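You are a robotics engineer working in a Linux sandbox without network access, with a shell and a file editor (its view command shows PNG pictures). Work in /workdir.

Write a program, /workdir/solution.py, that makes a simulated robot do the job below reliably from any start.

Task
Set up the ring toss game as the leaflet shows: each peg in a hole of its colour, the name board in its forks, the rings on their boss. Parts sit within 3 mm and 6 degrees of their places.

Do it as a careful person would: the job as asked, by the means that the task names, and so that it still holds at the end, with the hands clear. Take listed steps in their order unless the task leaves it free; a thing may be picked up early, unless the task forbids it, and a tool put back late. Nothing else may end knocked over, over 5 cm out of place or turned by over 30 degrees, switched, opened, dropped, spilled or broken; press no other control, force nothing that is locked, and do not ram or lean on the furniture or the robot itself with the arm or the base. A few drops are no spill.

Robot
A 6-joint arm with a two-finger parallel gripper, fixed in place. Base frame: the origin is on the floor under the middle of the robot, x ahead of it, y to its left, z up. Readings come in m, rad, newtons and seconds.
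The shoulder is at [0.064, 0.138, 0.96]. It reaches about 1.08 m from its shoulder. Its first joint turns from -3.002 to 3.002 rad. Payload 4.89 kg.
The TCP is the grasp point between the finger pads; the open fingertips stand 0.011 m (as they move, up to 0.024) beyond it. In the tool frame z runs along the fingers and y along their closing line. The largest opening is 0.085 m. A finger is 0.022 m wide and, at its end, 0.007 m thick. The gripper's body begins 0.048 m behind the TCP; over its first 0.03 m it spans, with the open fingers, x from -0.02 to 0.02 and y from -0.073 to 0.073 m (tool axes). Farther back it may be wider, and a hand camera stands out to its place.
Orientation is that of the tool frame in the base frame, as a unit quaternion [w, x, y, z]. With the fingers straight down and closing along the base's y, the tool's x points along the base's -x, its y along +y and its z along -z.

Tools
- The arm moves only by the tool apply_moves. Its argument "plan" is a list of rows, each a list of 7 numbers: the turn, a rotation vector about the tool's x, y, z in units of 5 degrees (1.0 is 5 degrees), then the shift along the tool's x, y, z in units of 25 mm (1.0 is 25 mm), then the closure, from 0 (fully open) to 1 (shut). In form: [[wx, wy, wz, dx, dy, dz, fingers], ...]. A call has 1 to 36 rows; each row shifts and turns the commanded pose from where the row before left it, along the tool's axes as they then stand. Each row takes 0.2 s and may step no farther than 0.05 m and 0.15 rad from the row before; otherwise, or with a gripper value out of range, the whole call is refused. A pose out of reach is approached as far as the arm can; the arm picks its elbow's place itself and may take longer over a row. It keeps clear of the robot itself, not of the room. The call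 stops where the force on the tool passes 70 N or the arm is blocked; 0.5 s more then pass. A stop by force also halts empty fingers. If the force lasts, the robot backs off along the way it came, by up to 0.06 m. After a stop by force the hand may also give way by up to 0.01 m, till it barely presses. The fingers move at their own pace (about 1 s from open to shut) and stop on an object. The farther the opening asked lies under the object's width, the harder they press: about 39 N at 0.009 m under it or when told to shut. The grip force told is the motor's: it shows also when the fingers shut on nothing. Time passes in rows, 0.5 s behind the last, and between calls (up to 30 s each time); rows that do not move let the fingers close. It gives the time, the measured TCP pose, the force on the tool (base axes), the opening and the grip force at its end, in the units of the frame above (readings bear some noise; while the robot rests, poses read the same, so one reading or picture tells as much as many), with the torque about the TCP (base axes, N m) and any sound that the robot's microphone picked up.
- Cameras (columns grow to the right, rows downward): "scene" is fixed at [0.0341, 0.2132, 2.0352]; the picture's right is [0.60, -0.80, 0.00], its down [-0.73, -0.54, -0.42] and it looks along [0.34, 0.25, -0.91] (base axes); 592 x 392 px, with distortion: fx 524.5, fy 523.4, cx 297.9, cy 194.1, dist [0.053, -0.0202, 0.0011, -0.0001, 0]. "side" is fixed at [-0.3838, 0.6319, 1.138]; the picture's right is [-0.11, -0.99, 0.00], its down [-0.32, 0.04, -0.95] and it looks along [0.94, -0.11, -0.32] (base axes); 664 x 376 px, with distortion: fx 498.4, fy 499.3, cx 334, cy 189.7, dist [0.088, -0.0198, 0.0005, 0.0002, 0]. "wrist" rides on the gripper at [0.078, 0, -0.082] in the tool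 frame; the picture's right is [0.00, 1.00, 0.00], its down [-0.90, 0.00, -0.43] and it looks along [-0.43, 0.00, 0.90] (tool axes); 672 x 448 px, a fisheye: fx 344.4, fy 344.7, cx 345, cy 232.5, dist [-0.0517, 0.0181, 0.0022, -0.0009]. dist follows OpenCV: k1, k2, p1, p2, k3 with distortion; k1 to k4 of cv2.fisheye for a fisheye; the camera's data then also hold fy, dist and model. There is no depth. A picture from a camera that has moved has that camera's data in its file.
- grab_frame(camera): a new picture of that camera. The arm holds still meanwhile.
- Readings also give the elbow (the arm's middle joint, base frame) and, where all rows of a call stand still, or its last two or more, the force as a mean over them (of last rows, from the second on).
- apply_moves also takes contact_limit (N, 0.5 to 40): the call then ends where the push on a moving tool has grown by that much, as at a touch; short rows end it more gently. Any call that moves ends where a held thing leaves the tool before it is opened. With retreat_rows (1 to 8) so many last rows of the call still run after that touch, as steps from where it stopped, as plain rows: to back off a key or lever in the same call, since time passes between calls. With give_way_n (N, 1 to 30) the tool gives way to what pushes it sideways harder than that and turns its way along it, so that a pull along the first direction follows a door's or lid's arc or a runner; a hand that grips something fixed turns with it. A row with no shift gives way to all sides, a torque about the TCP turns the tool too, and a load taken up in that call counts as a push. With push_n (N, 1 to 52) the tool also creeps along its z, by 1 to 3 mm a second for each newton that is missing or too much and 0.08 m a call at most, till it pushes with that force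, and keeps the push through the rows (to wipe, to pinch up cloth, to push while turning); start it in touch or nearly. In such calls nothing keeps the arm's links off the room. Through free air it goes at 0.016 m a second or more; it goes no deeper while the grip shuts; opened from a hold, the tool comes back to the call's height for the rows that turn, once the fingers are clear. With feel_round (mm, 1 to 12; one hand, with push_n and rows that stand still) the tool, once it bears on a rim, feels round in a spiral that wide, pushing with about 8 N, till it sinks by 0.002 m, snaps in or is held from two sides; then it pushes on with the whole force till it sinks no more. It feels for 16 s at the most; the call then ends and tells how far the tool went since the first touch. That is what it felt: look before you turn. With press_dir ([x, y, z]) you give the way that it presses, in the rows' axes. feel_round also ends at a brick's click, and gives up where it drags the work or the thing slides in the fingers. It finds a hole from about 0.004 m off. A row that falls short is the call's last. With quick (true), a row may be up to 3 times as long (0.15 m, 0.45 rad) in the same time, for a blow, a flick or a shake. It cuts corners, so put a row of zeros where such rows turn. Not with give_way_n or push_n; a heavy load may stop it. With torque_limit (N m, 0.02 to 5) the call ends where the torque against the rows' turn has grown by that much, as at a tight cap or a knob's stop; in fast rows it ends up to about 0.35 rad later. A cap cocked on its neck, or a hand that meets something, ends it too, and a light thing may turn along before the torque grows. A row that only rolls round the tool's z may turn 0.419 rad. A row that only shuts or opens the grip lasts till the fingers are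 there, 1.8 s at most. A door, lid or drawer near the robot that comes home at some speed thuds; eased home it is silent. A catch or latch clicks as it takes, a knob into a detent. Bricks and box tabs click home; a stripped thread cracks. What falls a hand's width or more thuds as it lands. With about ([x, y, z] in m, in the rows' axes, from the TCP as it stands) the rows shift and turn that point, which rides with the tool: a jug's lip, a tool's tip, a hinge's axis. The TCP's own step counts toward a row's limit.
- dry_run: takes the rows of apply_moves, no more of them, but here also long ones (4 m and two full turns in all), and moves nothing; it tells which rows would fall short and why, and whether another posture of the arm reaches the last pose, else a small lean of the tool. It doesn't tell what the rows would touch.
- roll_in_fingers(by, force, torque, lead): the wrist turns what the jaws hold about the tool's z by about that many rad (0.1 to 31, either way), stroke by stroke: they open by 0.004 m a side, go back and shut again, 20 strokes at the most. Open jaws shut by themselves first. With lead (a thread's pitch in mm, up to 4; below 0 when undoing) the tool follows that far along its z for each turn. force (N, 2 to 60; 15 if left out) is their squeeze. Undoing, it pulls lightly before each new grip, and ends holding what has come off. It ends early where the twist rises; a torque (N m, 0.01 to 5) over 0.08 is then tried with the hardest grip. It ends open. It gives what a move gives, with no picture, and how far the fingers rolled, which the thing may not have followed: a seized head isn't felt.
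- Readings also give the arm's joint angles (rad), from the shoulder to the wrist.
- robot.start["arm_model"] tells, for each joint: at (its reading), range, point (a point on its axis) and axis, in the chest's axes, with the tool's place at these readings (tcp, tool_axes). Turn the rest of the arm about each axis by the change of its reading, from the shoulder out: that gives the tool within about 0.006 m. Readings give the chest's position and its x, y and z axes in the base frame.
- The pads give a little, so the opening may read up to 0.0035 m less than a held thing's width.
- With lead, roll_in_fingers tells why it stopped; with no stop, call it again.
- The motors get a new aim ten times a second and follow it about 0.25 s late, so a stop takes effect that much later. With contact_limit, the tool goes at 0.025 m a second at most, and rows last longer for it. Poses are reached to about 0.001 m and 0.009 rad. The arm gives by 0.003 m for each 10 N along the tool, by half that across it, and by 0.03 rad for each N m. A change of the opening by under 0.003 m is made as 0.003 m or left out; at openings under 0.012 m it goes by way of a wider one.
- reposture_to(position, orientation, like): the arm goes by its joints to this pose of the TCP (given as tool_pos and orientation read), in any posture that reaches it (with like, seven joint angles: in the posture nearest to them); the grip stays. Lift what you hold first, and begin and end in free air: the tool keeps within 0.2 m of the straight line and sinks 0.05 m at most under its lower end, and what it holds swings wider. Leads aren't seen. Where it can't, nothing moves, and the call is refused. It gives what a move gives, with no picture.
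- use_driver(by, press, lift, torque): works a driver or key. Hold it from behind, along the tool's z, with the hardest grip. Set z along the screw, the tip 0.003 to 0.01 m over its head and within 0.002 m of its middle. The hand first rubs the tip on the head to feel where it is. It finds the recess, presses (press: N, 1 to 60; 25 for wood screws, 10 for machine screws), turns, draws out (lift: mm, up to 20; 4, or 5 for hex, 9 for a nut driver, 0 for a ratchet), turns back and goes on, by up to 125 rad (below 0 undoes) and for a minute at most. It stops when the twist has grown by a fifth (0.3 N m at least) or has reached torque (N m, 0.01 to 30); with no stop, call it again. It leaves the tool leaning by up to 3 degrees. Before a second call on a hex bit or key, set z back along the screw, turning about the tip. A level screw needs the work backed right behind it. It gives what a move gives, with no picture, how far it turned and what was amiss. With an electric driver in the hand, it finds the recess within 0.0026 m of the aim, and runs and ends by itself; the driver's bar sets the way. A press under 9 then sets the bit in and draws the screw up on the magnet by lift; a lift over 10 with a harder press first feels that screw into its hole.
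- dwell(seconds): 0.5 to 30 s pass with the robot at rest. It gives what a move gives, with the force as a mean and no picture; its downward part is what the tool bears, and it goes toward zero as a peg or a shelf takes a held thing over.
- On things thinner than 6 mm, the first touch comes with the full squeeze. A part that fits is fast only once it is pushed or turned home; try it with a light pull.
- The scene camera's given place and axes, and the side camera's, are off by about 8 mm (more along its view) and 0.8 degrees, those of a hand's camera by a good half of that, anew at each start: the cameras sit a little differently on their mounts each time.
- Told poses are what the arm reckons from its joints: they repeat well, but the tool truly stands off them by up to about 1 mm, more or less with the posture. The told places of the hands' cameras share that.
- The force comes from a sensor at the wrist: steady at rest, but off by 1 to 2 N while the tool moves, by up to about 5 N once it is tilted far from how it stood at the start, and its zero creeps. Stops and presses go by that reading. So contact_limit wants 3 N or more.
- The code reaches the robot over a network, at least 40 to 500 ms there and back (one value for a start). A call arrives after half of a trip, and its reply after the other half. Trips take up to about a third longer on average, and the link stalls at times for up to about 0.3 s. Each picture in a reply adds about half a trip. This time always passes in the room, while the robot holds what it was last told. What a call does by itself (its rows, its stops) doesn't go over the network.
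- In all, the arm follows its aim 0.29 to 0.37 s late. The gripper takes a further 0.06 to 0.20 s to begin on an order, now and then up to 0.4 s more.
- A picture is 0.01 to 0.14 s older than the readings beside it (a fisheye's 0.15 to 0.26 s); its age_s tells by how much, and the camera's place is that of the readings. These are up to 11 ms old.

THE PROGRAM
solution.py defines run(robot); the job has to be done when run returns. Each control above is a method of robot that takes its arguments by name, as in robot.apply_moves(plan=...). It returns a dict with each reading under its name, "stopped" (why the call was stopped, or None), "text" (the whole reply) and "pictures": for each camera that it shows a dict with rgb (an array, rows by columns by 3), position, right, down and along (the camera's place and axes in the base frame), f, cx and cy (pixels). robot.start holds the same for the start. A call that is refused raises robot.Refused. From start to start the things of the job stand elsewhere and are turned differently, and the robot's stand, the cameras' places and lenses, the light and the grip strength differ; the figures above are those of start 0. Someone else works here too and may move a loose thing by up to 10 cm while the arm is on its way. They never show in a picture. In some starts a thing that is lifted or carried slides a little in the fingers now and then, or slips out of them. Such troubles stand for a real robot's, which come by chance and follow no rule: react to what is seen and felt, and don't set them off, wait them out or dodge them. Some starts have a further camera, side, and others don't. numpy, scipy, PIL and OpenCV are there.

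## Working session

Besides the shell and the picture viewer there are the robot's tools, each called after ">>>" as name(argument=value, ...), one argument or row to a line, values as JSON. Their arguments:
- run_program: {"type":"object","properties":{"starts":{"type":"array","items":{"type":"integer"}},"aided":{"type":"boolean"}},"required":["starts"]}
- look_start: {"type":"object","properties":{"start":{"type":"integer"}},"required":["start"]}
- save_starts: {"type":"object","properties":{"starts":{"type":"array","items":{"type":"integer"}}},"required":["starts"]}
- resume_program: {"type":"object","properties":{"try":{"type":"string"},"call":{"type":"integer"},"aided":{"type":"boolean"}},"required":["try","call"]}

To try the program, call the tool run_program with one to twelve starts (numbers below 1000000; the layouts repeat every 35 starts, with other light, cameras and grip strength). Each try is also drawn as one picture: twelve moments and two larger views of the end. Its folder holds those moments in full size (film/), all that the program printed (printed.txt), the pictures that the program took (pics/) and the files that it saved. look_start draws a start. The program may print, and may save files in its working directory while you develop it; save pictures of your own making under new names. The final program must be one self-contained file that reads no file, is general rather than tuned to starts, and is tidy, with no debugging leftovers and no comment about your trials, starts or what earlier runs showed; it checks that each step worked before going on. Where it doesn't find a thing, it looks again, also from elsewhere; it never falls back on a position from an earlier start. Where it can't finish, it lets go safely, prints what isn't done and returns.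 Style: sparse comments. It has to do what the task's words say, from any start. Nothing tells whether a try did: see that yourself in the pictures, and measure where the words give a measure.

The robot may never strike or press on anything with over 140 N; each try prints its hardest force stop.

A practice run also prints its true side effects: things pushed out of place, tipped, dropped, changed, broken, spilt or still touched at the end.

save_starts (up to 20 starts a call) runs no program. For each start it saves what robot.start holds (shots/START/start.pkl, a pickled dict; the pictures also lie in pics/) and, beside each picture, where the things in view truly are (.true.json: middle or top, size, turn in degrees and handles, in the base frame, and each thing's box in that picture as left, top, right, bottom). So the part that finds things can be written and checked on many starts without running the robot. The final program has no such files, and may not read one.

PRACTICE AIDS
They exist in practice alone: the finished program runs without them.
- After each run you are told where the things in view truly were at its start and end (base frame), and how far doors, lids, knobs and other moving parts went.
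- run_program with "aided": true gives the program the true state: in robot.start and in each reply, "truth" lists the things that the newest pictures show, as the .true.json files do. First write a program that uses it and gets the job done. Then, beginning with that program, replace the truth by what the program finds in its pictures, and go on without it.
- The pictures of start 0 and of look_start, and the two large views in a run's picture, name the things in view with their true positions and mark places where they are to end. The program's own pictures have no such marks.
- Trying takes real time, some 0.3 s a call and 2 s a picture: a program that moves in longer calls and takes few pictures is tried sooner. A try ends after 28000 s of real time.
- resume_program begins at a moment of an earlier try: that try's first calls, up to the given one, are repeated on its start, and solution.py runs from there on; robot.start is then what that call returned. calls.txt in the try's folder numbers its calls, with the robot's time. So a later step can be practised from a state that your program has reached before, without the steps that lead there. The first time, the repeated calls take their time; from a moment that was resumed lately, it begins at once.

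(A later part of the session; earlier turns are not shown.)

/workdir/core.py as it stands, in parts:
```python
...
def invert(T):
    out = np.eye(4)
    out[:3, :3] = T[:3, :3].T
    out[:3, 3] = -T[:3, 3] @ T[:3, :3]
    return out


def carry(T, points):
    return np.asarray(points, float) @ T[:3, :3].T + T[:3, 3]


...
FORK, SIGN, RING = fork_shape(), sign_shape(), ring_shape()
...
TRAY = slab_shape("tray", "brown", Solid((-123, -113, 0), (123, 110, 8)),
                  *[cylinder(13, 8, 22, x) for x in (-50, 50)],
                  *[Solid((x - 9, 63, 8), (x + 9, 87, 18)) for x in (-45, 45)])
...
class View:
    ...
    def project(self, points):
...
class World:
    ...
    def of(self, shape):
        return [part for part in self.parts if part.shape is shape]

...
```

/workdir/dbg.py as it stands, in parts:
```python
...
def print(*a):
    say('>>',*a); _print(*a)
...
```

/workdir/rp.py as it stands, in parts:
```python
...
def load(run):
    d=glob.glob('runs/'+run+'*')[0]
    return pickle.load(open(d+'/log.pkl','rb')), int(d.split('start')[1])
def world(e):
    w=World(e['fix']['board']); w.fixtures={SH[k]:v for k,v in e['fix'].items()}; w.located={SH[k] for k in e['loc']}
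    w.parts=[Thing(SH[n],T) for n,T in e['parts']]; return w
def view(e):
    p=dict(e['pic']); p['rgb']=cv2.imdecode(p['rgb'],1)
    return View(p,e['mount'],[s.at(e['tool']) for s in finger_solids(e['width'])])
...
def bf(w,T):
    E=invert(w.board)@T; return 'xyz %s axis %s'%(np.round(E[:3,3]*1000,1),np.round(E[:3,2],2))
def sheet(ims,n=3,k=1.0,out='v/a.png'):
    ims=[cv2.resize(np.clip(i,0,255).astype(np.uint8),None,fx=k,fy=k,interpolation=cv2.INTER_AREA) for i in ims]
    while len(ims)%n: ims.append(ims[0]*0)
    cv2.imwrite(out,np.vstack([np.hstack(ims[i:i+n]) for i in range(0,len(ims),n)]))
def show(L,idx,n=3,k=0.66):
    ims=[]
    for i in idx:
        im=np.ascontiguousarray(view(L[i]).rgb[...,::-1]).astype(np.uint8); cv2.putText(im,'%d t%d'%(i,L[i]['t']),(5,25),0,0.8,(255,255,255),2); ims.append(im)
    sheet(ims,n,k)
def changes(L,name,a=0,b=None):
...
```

>>> run_program(
  starts=[17,18,21,25,29,31,33,5],
  aided=true,
)

```text
start 17: the program ran to its end; ended at 689 s after 232 calls; force stops 0; side effects: none; picture: runs/016_start17/film.png
truly, at the start (base frame, m): ring toss board middle [0.431, 0.573, 0.754], turned -45.0 degrees; yellow peg middle [0.29, 0.75, 0.768], turned -45.0 degrees; blue peg middle [0.325, 0.785, 0.775], turned -45.0 degrees; red peg middle [0.35, 0.86, 0.728], turned -48.0 degrees; red peg middle [0.219, 0.75, 0.76], turned -45.0 degrees; yellow peg middle [0.254, 0.785, 0.768], turned -45.0 degrees; blue peg middle [0.29, 0.82, 0.775], turned -45.0 degrees; blue peg middle [0.254, 0.856, 0.775], turned -45.0 degrees; red peg middle [0.31, 0.714, 0.752], turned 78.0 degrees; yellow peg middle [0.219, 0.82, 0.768], turned -45.0 degrees; green fork post middle [0.624, 0.443, 0.765], turned -28.0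 degrees; green fork post middle [0.721, 0.34, 0.766], turned -45.0 degrees; name board middle [0.739, 0.428, 0.758], turned -45.0 degrees; orange ring middle [0.576, 0.382, 0.734], turned -45.0 degrees; orange ring middle [0.634, 0.323, 0.734], turned -45.0 degrees; orange ring middle [0.693, 0.265, 0.734], turned -45.0 degrees
truly, at the end (base frame, m): ring toss board middle [0.431, 0.573, 0.754], turned -45.0 degrees; yellow peg middle [0.29, 0.75, 0.768], turned -45.0 degrees; blue peg middle [0.325, 0.785, 0.775], turned -45.0 degrees; red peg middle [0.35, 0.86, 0.728], turned -48.0 degrees; red peg middle [0.219, 0.75, 0.76], turned -45.0 degrees; yellow peg middle [0.254, 0.785, 0.768], turned -45.0 degrees; blue peg middle [0.29, 0.82, 0.775], turned -45.0 degrees; blue peg middle [0.254, 0.856, 0.775], turned -45.0 degrees; red peg middle [0.31, 0.714, 0.752], turned 78.0 degrees; yellow peg middle [0.219, 0.82, 0.768], turned -45.0 degrees; green fork post middle [0.542, 0.62, 0.767], turned -45.0 degrees; green fork post middle [0.668, 0.473, 0.738], turned -48.0 degrees; name board middle [0.738, 0.428, 0.758], turned -45.0 degrees; orange ring middle [0.576, 0.382, 0.734], turned -45.0 degrees; orange ring middle [0.634, 0.323, 0.734], turned -45.0 degrees; orange ring middle [0.693, 0.265, 0.734], turned -45.0 degrees
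Trying again: a fork slipped out of the fingers.
Trying again: no room to grip a fork.
Trying again: no room to grip a fork.
Trying again: no room to grip a fork.
Trying again: no room to grip a fork.
Trying again: no room to grip a fork.
Trying again: no room to grip a fork.
Trying again: no room to grip a fork.
Trying again: no room to grip a fork.
Trying again: no room to grip a fork.
Trying again: no room to grip a fork.
Trying again: no room to grip a fork.
Trying again: no room to grip a fork.
Trying again: no room to grip a fork.
Trying again: no room to grip a fork.
Trying again: no room to grip a fork.
Not done: fork, name board, blue peg, yellow peg, red peg, ring.
real 748s cpu 107s pics 106

start 18: the program ran to its end; ended at 338 s after 123 calls; force stops 0; side effects: none; picture: runs/016_start18/film.png
truly, at the start (base frame, m): ring toss board middle [0.367, 0.566, 0.754], turned -44.0 degrees; yellow peg middle [0.219, 0.75, 0.768], turned -45.0 degrees; blue peg middle [0.254, 0.785, 0.775], turned -45.0 degrees; red peg middle [0.238, 0.686, 0.742], turned -128.0 degrees; red peg middle [0.284, 0.759, 0.752], turned -30.0 degrees; yellow peg middle [0.184, 0.785, 0.768], turned -45.0 degrees; blue peg middle [0.219, 0.82, 0.775], turned -45.0 degrees; blue peg middle [0.184, 0.856, 0.775], turned -45.0 degrees; red peg middle [0.113, 0.697, 0.728], turned 125.0 degrees; yellow peg middle [0.148, 0.82, 0.768], turned -45.0 degrees; green fork post middle [0.562, 0.438, 0.765], turned 108.0 degrees; green fork post middle [0.65, 0.34, 0.766], turned -45.0 degrees; name board middle [0.668, 0.428, 0.758], turned -45.0 degrees; orange ring middle [0.505, 0.382, 0.734], turned -45.0 degrees; orange ring middle [0.564, 0.323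, 0.734], turned -45.0 degrees; orange ring middle [0.622, 0.265, 0.734], turned -45.0 degrees
truly, at the end (base frame, m): ring toss board middle [0.367, 0.566, 0.754], turned -44.0 degrees; yellow peg middle [0.219, 0.75, 0.768], turned -45.0 degrees; blue peg middle [0.254, 0.785, 0.775], turned -45.0 degrees; red peg middle [0.238, 0.686, 0.742], turned -128.0 degrees; red peg middle [0.284, 0.759, 0.752], turned -30.0 degrees; yellow peg middle [0.184, 0.785, 0.768], turned -45.0 degrees; blue peg middle [0.219, 0.82, 0.775], turned -45.0 degrees; blue peg middle [0.184, 0.856, 0.775], turned -45.0 degrees; red peg middle [0.113, 0.697, 0.728], turned 125.0 degrees; yellow peg middle [0.148, 0.82, 0.768], turned -45.0 degrees; green fork post middle [0.476, 0.616, 0.767], turned 137.0 degrees; green fork post middle [0.36, 0.726, 0.767], turned -43.0 degrees; name board middle [0.612, 0.524, 0.743], turned -46.0 degrees; orange ring middle [0.505, 0.382, 0.734], turned -45.0 degrees; orange ring middle [0.564, 0.323, 0.734], turned -45.0 degrees; orange ring middle [0.622, 0.265, 0.734], turned -45.0 degrees
Trying again: a name board slipped out of the fingers.
real 382s cpu 29s pics 47

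start 21: the program ran to its end; ended at 338 s after 147 calls; force stops 0; side effects: none; picture: runs/016_start21/film.png
truly, at the start (base frame, m): ring toss board middle [0.329, 0.62, 0.754], turned -44.0 degrees; yellow peg middle [0.184, 0.785, 0.768], turned -45.0 degrees; blue peg middle [0.219, 0.82, 0.775], turned -45.0 degrees; red peg middle [0.211, 0.73, 0.753], turned 111.0 degrees; red peg middle [0.269, 0.864, 0.728], turned -43.0 degrees; yellow peg middle [0.148, 0.82, 0.768], turned -45.0 degrees; blue peg middle [0.184, 0.856, 0.775], turned -45.0 degrees; blue peg middle [0.148, 0.891, 0.775], turned -45.0 degrees; red peg middle [0.221, 0.883, 0.752], turned -76.0 degrees; yellow peg middle [0.113, 0.856, 0.768], turned -45.0 degrees; green fork post middle [0.515, 0.496, 0.765], turned -99.0 degrees; green fork post middle [0.615, 0.375, 0.766], turned -45.0 degrees; name board middle [0.633, 0.463, 0.758], turned -45.0 degrees; orange ring middle [0.47, 0.417, 0.734], turned -45.0 degrees; orange ring middle [0.528, 0.359, 0.734], turned -45.0 degrees; orange ring middle [0.587, 0.3, 0.734], turned -45.0 degrees
truly, at the end (base frame, m): ring toss board middle [0.329, 0.62, 0.754], turned -44.0 degrees; yellow peg middle [0.184, 0.785, 0.768], turned -45.0 degrees; blue peg middle [0.219, 0.82, 0.775], turned -45.0 degrees; red peg middle [0.211, 0.73, 0.753], turned 112.0 degrees; red peg middle [0.269, 0.864, 0.728], turned -43.0 degrees; yellow peg middle [0.148, 0.82, 0.768], turned -45.0 degrees; blue peg middle [0.184, 0.856, 0.775], turned -45.0 degrees; blue peg middle [0.148, 0.891, 0.775], turned -45.0 degrees; red peg middle [0.221, 0.883, 0.752], turned -76.0 degrees; yellow peg middle [0.113, 0.856,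 0.768], turned -45.0 degrees; green fork post middle [0.439, 0.669, 0.767], turned -44.0 degrees; green fork post middle [0.323, 0.782, 0.768], turned -43.0 degrees; name board middle [0.404, 0.704, 0.797], turned -44.0 degrees; orange ring middle [0.47, 0.417, 0.734], turned -45.0 degrees; orange ring middle [0.528, 0.359, 0.734], turned -45.0 degrees; orange ring middle [0.587, 0.3, 0.734], turned -45.0 degrees
real 427s cpu 26s pics 51

start 25: the program ran to its end; ended at 302 s after 121 calls; force stops 0; side effects: none; picture: runs/016_start25/film.png
truly, at the start (base frame, m): ring toss board middle [0.319, 0.592, 0.754], turned -40.0 degrees; yellow peg middle [0.184, 0.785, 0.768], turned -45.0 degrees; blue peg middle [0.219, 0.82, 0.775], turned -45.0 degrees; red peg middle [0.05, 0.891, 0.728], turned -128.0 degrees; red peg middle [0.113, 0.785, 0.76], turned -45.0 degrees; yellow peg middle [0.148, 0.82, 0.768], turned -45.0 degrees; blue peg middle [0.184, 0.856, 0.775], turned -45.0 degrees; blue peg middle [0.148, 0.891, 0.775], turned -45.0 degrees; red peg middle [0.022, 0.787, 0.728], turned -55.0 degrees; yellow peg middle [0.113, 0.856, 0.768], turned -45.0 degrees; green fork post middle [0.454, 0.343, 0.757], turned 137.0 degrees; green fork post middle [0.615, 0.375, 0.766], turned -45.0 degrees; name board middle [0.633, 0.463, 0.758], turned -45.0 degrees; orange ring middle [0.47, 0.417, 0.734], turned -45.0 degrees; orange ring middle [0.528, 0.359, 0.734], turned -45.0 degrees; orange ring middle [0.587, 0.3, 0.734], turned -45.0 degrees
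truly, at the end (base frame, m): ring toss board middle [0.319, 0.592, 0.754], turned -40.0 degrees; yellow peg middle [0.184, 0.785, 0.768], turned -45.0 degrees; blue peg middle [0.219, 0.82, 0.775], turned -45.0 degrees; red peg middle [0.05, 0.891, 0.728], turned -128.0 degrees; red peg middle [0.113, 0.785, 0.76], turned -45.0 degrees; yellow peg middle [0.148, 0.82, 0.768], turned -45.0 degrees; blue peg middle [0.184, 0.856, 0.775], turned -45.0 degrees; blue peg middle [0.148, 0.891, 0.775], turned -45.0 degrees; red peg middle [0.022, 0.787, 0.728], turned -55.0 degrees; yellow peg middle [0.113, 0.856, 0.768], turned -45.0 degrees; green fork post middle [0.425, 0.649, 0.767], turned 140.0 degrees; green fork post middle [0.303, 0.751, 0.767], turned -40.0 degrees; name board middle [0.552, 0.535, 0.774], turned -42.0 degrees; orange ring middle [0.47, 0.417, 0.734], turned -45.0 degrees; orange ring middle [0.528, 0.358, 0.734], turned -45.0 degrees; orange ring middle [0.587, 0.3, 0.734], turned -45.0 degrees
Trying again: a name board slipped out of the fingers.
real 335s cpu 29s pics 47

start 29: the program ran to its end; ended at 367 s after 128 calls; force stops 0; side effects: none; picture: runs/016_start29/film.png
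truly, at the start (base frame, m): ring toss board middle [0.502, 0.562, 0.754], turned -43.0 degrees; yellow peg middle [0.36, 0.75, 0.768], turned -45.0 degrees; blue peg middle [0.396, 0.785, 0.775], turned -45.0 degrees; red peg middle [0.247, 0.834, 0.752], turned -118.0 degrees; red peg middle [0.415, 0.723, 0.743], turned 18.0 degrees; yellow peg middle [0.325, 0.785, 0.768], turned -45.0 degrees; blue peg middle [0.36, 0.82, 0.775], turned -45.0 degrees; blue peg middle [0.325, 0.856, 0.775], turned -45.0 degrees; red peg middle [0.331, 0.906, 0.752], turned 106.0 degrees; yellow peg middle [0.29, 0.82, 0.768], turned -45.0 degrees; green fork post middle [0.68, 0.44, 0.739], turned 97.0 degrees; green fork post middle [0.792, 0.34, 0.766], turned -45.0 degrees; name board middle [0.81, 0.428, 0.758], turned -45.0 degrees; orange ring middle [0.644, 0.379, 0.734], turned -44.0 degrees; orange ring middle [0.705, 0.323, 0.734], turned -45.0 degrees; orange ring middle [0.764, 0.265, 0.734], turned -45.0 degrees
truly, at the end (base frame, m): ring toss board middle [0.502, 0.562, 0.754], turned -43.0 degrees; yellow peg middle [0.36, 0.75, 0.768], turned -45.0 degrees; blue peg middle [0.396, 0.785, 0.775], turned -45.0 degrees; red peg middle [0.247, 0.834, 0.752], turned -118.0 degrees; red peg middle [0.415, 0.723, 0.743], turned 18.0 degrees; yellow peg middle [0.325, 0.785, 0.768], turned -45.0 degrees; blue peg middle [0.36, 0.82, 0.775], turned -45.0 degrees; blue peg middle [0.325, 0.856, 0.775], turned -45.0 degrees; red peg middle [0.331, 0.906, 0.752], turned 106.0 degrees; yellow peg middle [0.29, 0.82, 0.768], turned -45.0 degrees; green fork post middle [0.494, 0.724, 0.768], turned -43.0 degrees; green fork post middle [0.611, 0.613, 0.767], turned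 -43.0 degrees; name board middle [0.574, 0.648, 0.796], turned -43.0 degrees; orange ring middle [0.644, 0.379, 0.734], turned -44.0 degrees; orange ring middle [0.705, 0.323, 0.734], turned -45.0 degrees; orange ring middle [0.764, 0.265, 0.734], turned -45.0 degrees
Trying again: a name board slipped out of the fingers.
real 400s cpu 29s pics 49

start 31: the program ran to its end; ended at 362 s after 129 calls; force stops 0; side effects: none; picture: runs/016_start31/film.png
truly, at the start (base frame, m): ring toss board middle [0.389, 0.599, 0.754], turned -48.0 degrees; yellow peg middle [0.254, 0.785, 0.768], turned -45.0 degrees; blue peg middle [0.29, 0.82, 0.775], turned -45.0 degrees; red peg middle [0.238, 0.691, 0.746], turned 53.0 degrees; red peg middle [0.282, 0.734, 0.744], turned 112.0 degrees; yellow peg middle [0.219, 0.82, 0.768], turned -45.0 degrees; blue peg middle [0.254, 0.856, 0.775], turned -45.0 degrees; blue peg middle [0.219, 0.891, 0.775], turned -45.0 degrees; red peg middle [0.184, 0.785, 0.76], turned 63.0 degrees; yellow peg middle [0.184, 0.856, 0.768], turned -45.0 degrees; green fork post middle [0.578, 0.487, 0.739], turned -168.0 degrees; green fork post middle [0.686, 0.375, 0.766], turned -45.0 degrees; name board middle [0.703, 0.463, 0.758], turned -45.0 degrees; orange ring middle [0.54, 0.417, 0.734], turned -45.0 degrees; orange ring middle [0.599, 0.359, 0.734], turned -45.0 degrees; orange ring middle [0.658, 0.3, 0.734], turned -45.0 degrees
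truly, at the end (base frame, m): ring toss board middle [0.389, 0.599, 0.754], turned -48.0 degrees; yellow peg middle [0.254, 0.785, 0.768], turned -45.0 degrees; blue peg middle [0.29, 0.82, 0.775], turned -45.0 degrees; red peg middle [0.238, 0.691, 0.746], turned 53.0 degrees; red peg middle [0.282, 0.734, 0.744], turned 112.0 degrees; yellow peg middle [0.219, 0.82, 0.768], turned -45.0 degrees; blue peg middle [0.254, 0.856, 0.775], turned -45.0 degrees; blue peg middle [0.219, 0.891, 0.775], turned -45.0 degrees; red peg middle [0.184, 0.785, 0.76], turned 63.0 degrees; yellow peg middle [0.184, 0.856, 0.768], turned -45.0 degrees; green fork post middle [0.396, 0.76, 0.767], turned 131.0 degrees; green fork post middle [0.503, 0.641, 0.767], turned -48.0 degrees; name board middle [0.645, 0.479, 0.742], turned -46.0 degrees; orange ring middle [0.54, 0.417, 0.734], turned -45.0 degrees; orange ring middle [0.599, 0.359, 0.734], turned -45.0 degrees; orange ring middle [0.658, 0.3, 0.734], turned -45.0 degrees
Trying again: a name board slipped out of the fingers.
real 397s cpu 27s pics 49

start 33: the program ran to its end; ended at 326 s after 124 calls; force stops 0; side effects: none; picture: runs/016_start33/film.png
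truly, at the start (base frame, m): ring toss board middle [0.392, 0.6, 0.754], turned -47.0 degrees; yellow peg middle [0.254, 0.785, 0.768], turned -45.0 degrees; blue peg middle [0.29, 0.82, 0.775], turned -45.0 degrees; red peg middle [0.178, 0.701, 0.728], turned 136.0 degrees; red peg middle [0.141, 0.908, 0.728], turned 41.0 degrees; yellow peg middle [0.219, 0.82, 0.768], turned -45.0 degrees; blue peg middle [0.254, 0.856, 0.775], turned -45.0 degrees; blue peg middle [0.219, 0.891, 0.775], turned -45.0 degrees; red peg middle [0.089, 0.787, 0.728], turned -49.0 degrees; yellow peg middle [0.184, 0.856, 0.768], turned -45.0 degrees; green fork post middle [0.597, 0.484, 0.765], turned 47.0 degrees; green fork post middle [0.686, 0.375, 0.766], turned -45.0 degrees; name board middle [0.703, 0.463, 0.758], turned -45.0 degrees; orange ring middle [0.54, 0.417, 0.734], turned -45.0 degrees; orange ring middle [0.599, 0.359, 0.734], turned -45.0 degrees; orange ring middle [0.658, 0.3, 0.734], turned -45.0 degrees
truly, at the end (base frame, m): ring toss board middle [0.392, 0.6, 0.754], turned -47.0 degrees; yellow peg middle [0.254, 0.785, 0.768], turned -45.0 degrees; blue peg middle [0.29, 0.82, 0.775], turned -45.0 degrees; red peg middle [0.178, 0.701, 0.728], turned 136.0 degrees; red peg middle [0.141, 0.908, 0.728], turned 41.0 degrees; yellow peg middle [0.219, 0.82, 0.768], turned -45.0 degrees; blue peg middle [0.254, 0.856, 0.775], turned -45.0 degrees; blue peg middle [0.219, 0.891, 0.775], turned -45.0 degrees; red peg middle [0.089, 0.787, 0.728], turned -49.0 degrees; yellow peg middle [0.184, 0.856, 0.768], turned -45.0 degrees; green fork post middle [0.395, 0.761, 0.767], turned 133.0 degrees; green fork post middle [0.504, 0.645, 0.767], turned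 -47.0 degrees; name board middle [0.691, 0.476, 0.758], turned -45.0 degrees; orange ring middle [0.54, 0.417, 0.734], turned -45.0 degrees; orange ring middle [0.599, 0.359, 0.734], turned -45.0 degrees; orange ring middle [0.658, 0.3, 0.734], turned -45.0 degrees
Trying again: a name board slipped out of the fingers.
real 358s cpu 27s pics 47

start 5: the program ran to its end; ended at 284 s after 122 calls; force stops 0; side effects: none; picture: runs/016_start5/film.png
truly, at the start (base frame, m): ring toss board middle [0.297, 0.569, 0.754], turned -47.0 degrees; yellow peg middle [0.148, 0.75, 0.768], turned -45.0 degrees; blue peg middle [0.184, 0.785, 0.775], turned -45.0 degrees; red peg middle [0.129, 0.897, 0.752], turned 63.0 degrees; red peg middle [0.078, 0.75, 0.76], turned -45.0 degrees; yellow peg middle [0.113, 0.785, 0.768], turned -45.0 degrees; blue peg middle [0.148, 0.82, 0.775], turned -45.0 degrees; blue peg middle [0.113, 0.856, 0.775], turned -45.0 degrees; red peg middle [0.102, 0.67, 0.752], turned 8.0 degrees; yellow peg middle [0.078, 0.82, 0.768], turned -45.0 degrees; green fork post middle [0.509, 0.41, 0.766], turned -45.0 degrees; green fork post middle [0.58, 0.339, 0.766], turned -45.0 degrees; name board middle [0.598, 0.428, 0.758], turned -45.0 degrees; orange ring middle [0.434, 0.382, 0.734], turned -45.0 degrees; orange ring middle [0.493, 0.323, 0.734], turned -45.0 degrees; orange ring middle [0.552, 0.264, 0.734], turned -45.0 degrees
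truly, at the end (base frame, m): ring toss board middle [0.297, 0.569, 0.754], turned -47.0 degrees; yellow peg middle [0.148, 0.75, 0.768], turned -45.0 degrees; blue peg middle [0.184, 0.785, 0.775], turned -45.0 degrees; red peg middle [0.129, 0.897, 0.752], turned 63.0 degrees; red peg middle [0.078, 0.75, 0.76], turned -45.0 degrees; yellow peg middle [0.113, 0.785, 0.768], turned -45.0 degrees; blue peg middle [0.148, 0.82, 0.775], turned -45.0 degrees; blue peg middle [0.113, 0.856, 0.775], turned -45.0 degrees; red peg middle [0.102, 0.67, 0.752], turned 8.0 degrees; yellow peg middle [0.078, 0.82, 0.768], turned -45.0 degrees; green fork post middle [0.409, 0.613, 0.767], turned -47.0 degrees; green fork post middle [0.3, 0.729, 0.767], turned -47.0 degrees; name board middle [0.547, 0.52, 0.74], turned -46.0 degrees; orange ring middle [0.434, 0.382, 0.734], turned -45.0 degrees; orange ring middle [0.493, 0.323, 0.734], turned -45.0 degrees; orange ring middle [0.552, 0.264, 0.734], turned -45.0 degrees
Trying again: a name board slipped out of the fingers.
real 334s cpu 26s pics 47
```

```bash
cd /workdir && export OMP_NUM_THREADS=1 && head -24 runs/016_start17/trace.txt | cut -c1-150; for s in 18 21 25 29 31 33 5; do grep -h -A6 DROPPED runs/016_start$s/trace.txt | cut -c1-110 | tr '\n' ';'; echo; done; grep -h confirm runs/016*/trace.txt | awk '{printf "%s/%s ", $4,$5}'
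cat > t31.py <<'E'
from rp import *
ims=[]
for s in (18,21,25,29,31,33,5):
    L,_=load('016_start%d'%s); w=world(L[-1])
    best=None
    for i,e in list(enumerate(L))[-12:]:
        for x in e['truth']:
            if x['name']=='name board':
                v=view(e); d=np.linalg.norm(v.project(np.array(x['centre']))-(336,180))
                if best is None or d<best[0]: best=(d,i,x,v)
    d,i,x,v=best; print(s,i,carry(invert(w.board),x['centre']).round(3),{k:x[k] for k in x if k not in('centre','box','name')})
    im=np.ascontiguousarray(v.rgb[...,::-1]).astype(np.uint8); cv2.putText(im,'%d #%d'%(s,i),(5,25),0,0.8,(255,255,255),2); ims.append(im)
L,_=load('016_start17'); w=world(L[-1]); changes(L,'fork'); print([bf(w,p.pose) for p in w.of(FORK)+w.of(SIGN)],bf(w,w.fixtures[TRAY]))
ims+=[view(L[i]).rgb[...,::-1] for i in (-1,-3)]
sheet(ims,3,0.8)
E
python t31.py
```

```text
36 #7 calibration 6 0.35 [0.25 -1.02 -1.86] [431.4 573.1 720.4]
126 #19 search [2 1 0 1 2 3]
151 #23 search [2 1 0 1 2 3]
176 #27 search [2 1 0 1 2 3]
208 #31 search [2 1 3 3 3 3]
208 #31 survey [2 1 3 3 3 3] [tray rack leaflet]
223 #33 take fork 20.0 36.0 0.00 0.00 0 0.01
230 #34   confirm 99 0.87
236 #35   confirm 146 0.86
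241 #36 put place 0.06 0.00
250 #37   touch place 0.10
266 #39 take fork 20.0 36.0 0.00 0.00 0 0.01
269 #40   confirm 92 0.88
276 #41   confirm 146 0.80
282 #42 put place 0.04 0.01
285 #42 >> Trying again: a fork slipped out of the fingers.
307 #46 search [2 1 3 3 3 3]
327 #50 >> Trying again: no room to grip a fork.
353 #54 >> Trying again: no room to grip a fork.
379 #58 >> Trying again: no room to grip a fork.
405 #62 >> Trying again: no room to grip a fork.
431 #66 >> Trying again: no room to grip a fork.
457 #70 >> Trying again: no room to grip a fork.
483 #74 >> Trying again: no room to grip a fork.
261 #35 DROPPED at 0.43 [151.5 110.2 145.5];261 #35 >> Trying again: a name board slipped out of the fingers.;279 #39 search [2 0 3 3 3 3];305 #43 search [2 0 3 3 3 3];337 #47 search [2 0 3 3 3 3];337 #47 >> real 382s cpu 29s pics 47;
241 #35 DROPPED at 0.74 [37.8 109.2 148.8];249 #36   touch place 52.3;249 #37   in hand [-0.02 0.00 43.5] 0.00;277 #42 take name board 8.0 24.0 0.00 0.00 0 0.10;285 #43   confirm 265 0.71;291 #44   confirm 212 0.89;297 #45 put place 0.04 0.10;
234 #35 DROPPED at 0.44 [155.6 107.4 145.8];234 #35 >> Trying again: a name board slipped out of the fingers.;249 #39 search [2 0 3 3 3 3];272 #43 search [2 1 3 3 3 3];301 #47 search [2 1 3 3 3 3];301 #47 >> real 335s cpu 29s pics 47;
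289 #37 DROPPED at 0.94 [-35.0 112.3 150.1];289 #37 >> Trying again: a name board slipped out of the fingers.;312 #41 search [2 0 3 3 3 3];336 #45 search [2 0 3 3 3 3];366 #49 search [2 0 3 3 3 3];366 #49 >> real 400s cpu 29s pics 49;
289 #37 DROPPED at 0.21 [219.6 135.7 128.7];289 #37 >> Trying again: a name board slipped out of the fingers.;309 #41 search [2 0 3 3 3 3];336 #45 search [2 0 3 3 3 3];361 #49 search [2 0 3 3 3 3];361 #49 >> real 397s cpu 27s pics 49;
255 #35 DROPPED at 0.07 [267.0 131.6 103.8];255 #35 >> Trying again: a name board slipped out of the fingers.;277 #39 search [2 1 3 3 3 3];301 #43 search [2 1 3 3 3 3];325 #47 search [2 1 3 3 3 3];325 #47 >> real 358s cpu 27s pics 47;
222 #35 DROPPED at 0.43 [136.3 117.5 148.6];222 #35 >> Trying again: a name board slipped out of the fingers.;237 #39 search [2 0 3 3 3 3];261 #43 search [2 0 3 3 3 3];283 #47 search [2 0 3 3 3 3];283 #47 >> real 334s cpu 26s pics 47;
99/0.87 146/0.86 92/0.88 146/0.80 101/0.74 152/0.53 95/0.87 152/0.66 241/0.91 225/0.76 103/0.91 156/0.88 100/0.89 156/0.78 244/0.95 208/0.83 265/0.71 212/0.89 94/0.84 146/0.63 93/0.87 146/0.58 237/0.93 234/0.98 101/0.92 142/0.73 117/0.94 176/0.92 232/0.99 248/0.88 102/0.90 154/0.73 121/0.73 158/0.90 243/0.96 225/0.84 112/0.89 174/0.80 92/0.78 141/0.62 229/0.98 233/0.92 102/0.86 153/0.75 96/0.80 150/0.60 239/0.98 224/0.82 18 37 [0.207 0.139 0.023] {'size': [0.2, 0.008, 0.06], 'yaw': -46.0, 'tilt': 119, 'foot_top_z': [0.72, 0.765]}
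21 44 [0.039 0.112 0.145] {'size': [0.2, 0.008, 0.06], 'yaw': -44.0, 'tilt': 0, 'foot_top_z': [0.835, 0.895]}
25 37 [0.215 0.107 0.054] {'size': [0.2, 0.008, 0.06], 'yaw': -42.0, 'tilt': 0, 'foot_top_z': [0.744, 0.804]}
29 37 [-0.006  0.112  0.076] {'size': [0.2, 0.008, 0.06], 'yaw': -43.0, 'tilt': 21, 'foot_top_z': [0.733, 0.86]}
31 40 [0.261 0.111 0.021] {'size': [0.2, 0.008, 0.06], 'yaw': -46.0, 'tilt': 109, 'foot_top_z': [0.728, 0.755]}
33 37 [0.295 0.133 0.037] {'size': [0.2, 0.008, 0.06], 'yaw': -45.0, 'tilt': 0, 'foot_top_z': [0.728, 0.788]}
5 37 [0.206 0.149 0.019] {'size': [0.2, 0.008, 0.06], 'yaw': -46.0, 'tilt': 120, 'foot_top_z': [0.72, 0.761]}
0 7 fork [((227, 33, 75), 0), ((368, 29, 76), 0)]
1 15 fork [((226, 42, 46), 0), ((368, 38, 47), 0)]
7 50 fork [((228, 45, 45), 0), ((370, 41, 46), 0)]
35 241 fork [((228, 45, 70), 0)]
36 244 fork [((44, 111, 102), 0)]
37 261 fork [((45, 112, 47), 0)]
41 282 fork [((370, 41, 80), 0)]
42 294 fork [((238, 97, 18), 90)]
['xyz [ 45. 112.  10.] axis [0. 0. 1.]', 'xyz [276.1  94.9  21.5] axis [-1.    0.08  0.  ]', 'xyz [320.  115.2   7.5] axis [0. 0. 1.]'] xyz [318.6  35.1   0. ] axis [0. 0. 1.]
```

View /workdir/v/a.png

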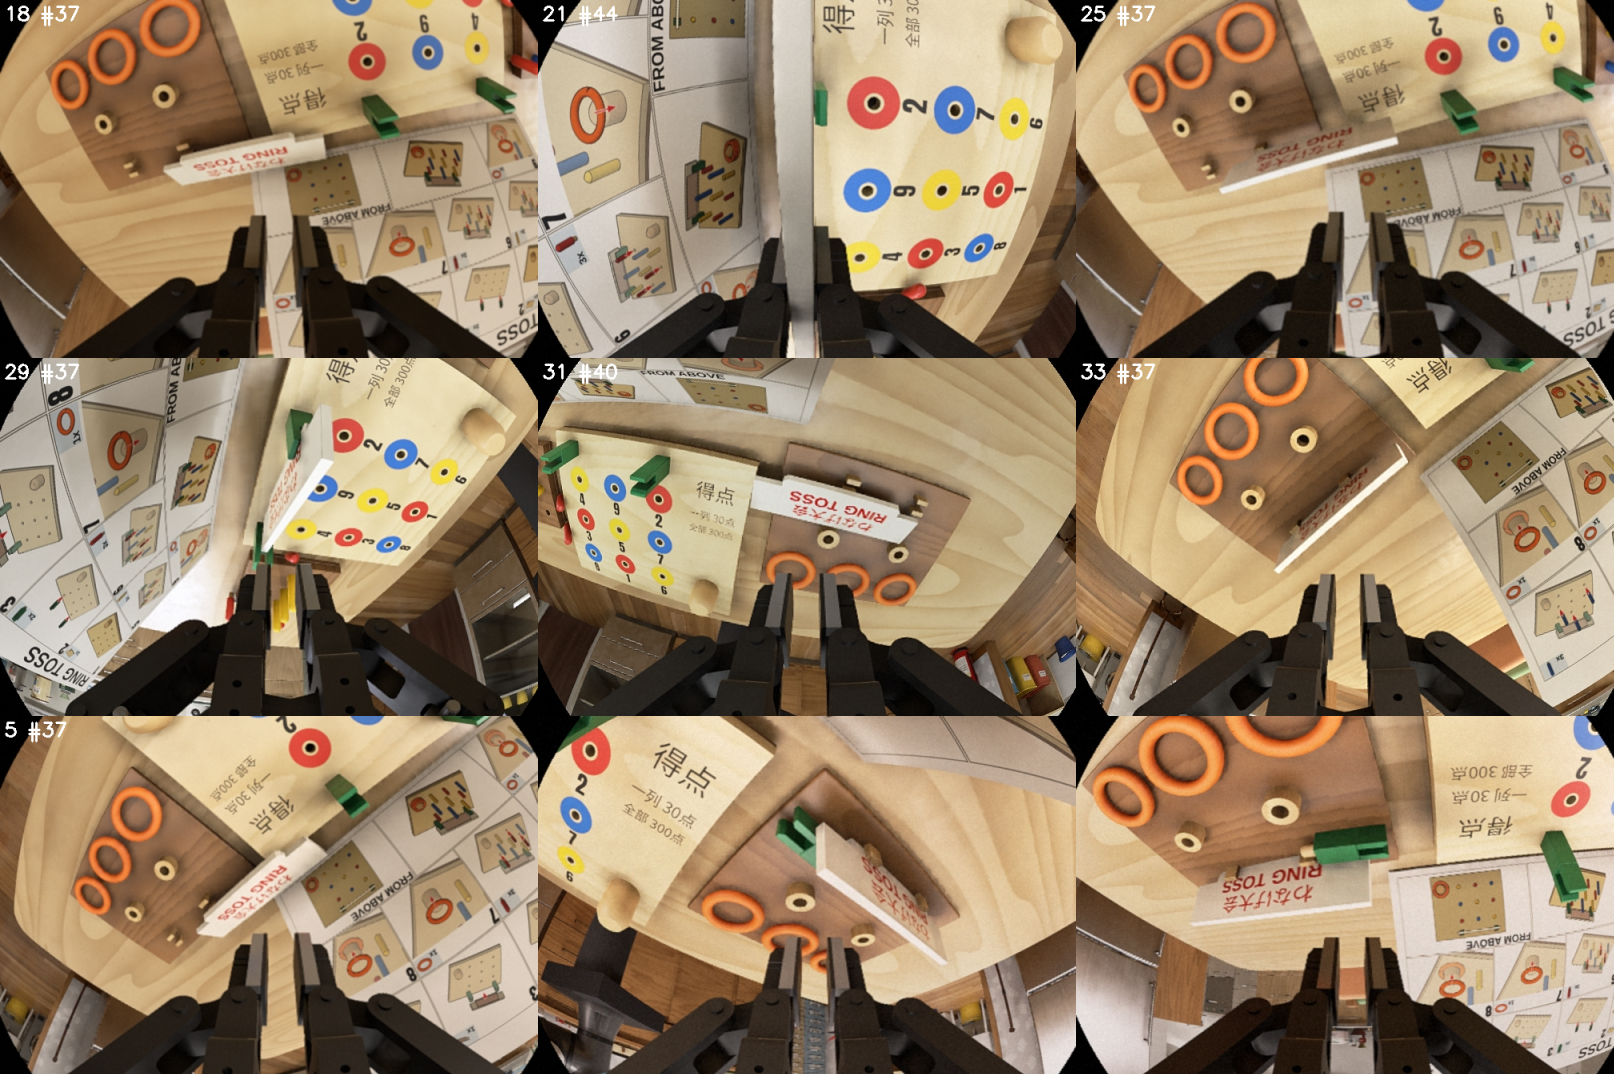

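```bash
cd /workdir && export OMP_NUM_THREADS=1 && tail -18 runs/016_start21/trace.txt | cut -c1-150; cat > t31.py <<'E'
from rp import *
L,_=load('016_start21'); changes(L,'name board',30)
for i in range(34,len(L)):
    e=L[i]; w=world(e); print(i,'w%.1f'%(e['width']*1000),[bf(w,p.pose) for p in w.of(SIGN)],e['held'] and bf(w,e['tool']@invert(e['held'][1])))
show(L,[35,36,37,41,43,45,46,48,50],3,0.8)
E
python t31.py
```

```text
164 #25   confirm 156 0.78
169 #26 put place 0.11 0.01
183 #27   touch place -0.40
215 #32 take name board 8.0 24.0 0.00 0.00 0 0.17
223 #33   confirm 244 0.95
231 #34   confirm 208 0.83
236 #35 put place 0.09 0.10
241 #35 DROPPED at 0.74 [37.8 109.2 148.8]
249 #36   touch place 52.3
249 #37   in hand [-0.02 0.00 43.5] 0.00
277 #42 take name board 8.0 24.0 0.00 0.00 0 0.10
285 #43   confirm 265 0.71
291 #44   confirm 212 0.89
297 #45 put place 0.04 0.10
306 #46   touch place 11.1
308 #47 put place 0.04 0.10
319 #48   touch place 9.3
337 #51 >> real 427s cpu 26s pics 51
30 210 name board [((327, 98, 38), 0)]
34 236 name board [((326, 99, 73), 0)]
35 241 name board [((96, 109, 76), 22)]
36 249 name board [((39, 112, 90), 0)]
44 297 name board [((39, 112, 145), 0)]
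45 299 name board [((11, 112, 143), 0)]
46 306 name board [((10, 112, 90), 1)]
47 311 name board [((10, 112, 143), 1)]
48 327 name board [((-5, 113, 77), 21)]
34 w8.0 [] xyz [326.8  99.1  43. ] axis [-0. -0.  1.]
35 w8.0 [] xyz [ 37.7 109.1 112.3] axis [-0.  0.  1.]
36 w8.0 [] xyz [-34.6 112.4 100.3] axis [-0. -0.  1.]
37 w24.0 ['xyz [-35. 112.  48.] axis [0. 0. 1.]'] None
38 w24.0 ['xyz [-35. 112.  48.] axis [0. 0. 1.]'] None
39 w24.0 ['xyz [-35. 112.  48.] axis [0. 0. 1.]'] None
40 w24.0 ['xyz [ -7.2 112.1  60.1] axis [0. 0. 1.]'] None
41 w24.0 ['xyz [ -7.2 112.1  60.1] axis [0. 0. 1.]'] None
42 w24.0 ['xyz [ -7.1 112.3  60.1] axis [0. 0. 1.]'] None
43 w24.0 ['xyz [ -7.1 112.3  60.1] axis [0. 0. 1.]'] None
44 w8.0 [] xyz [ -7.2 112.  115.3] axis [0. 0. 1.]
45 w8.0 [] xyz [-34.6 112.  113.1] axis [0. 0. 1.]
46 w8.0 [] xyz [-35.3 112.   59.1] axis [-0.  0.  1.]
47 w8.0 [] xyz [-35.3 111.9 112.9] axis [-0.  0.  1.]
48 w24.0 ['xyz [-35. 112.  48.] axis [0. 0. 1.]'] None
49 w24.0 ['xyz [-35. 112.  48.] axis [0. 0. 1.]'] None
50 w24.0 ['xyz [-35. 112.  48.] axis [0. 0. 1.]'] None
```

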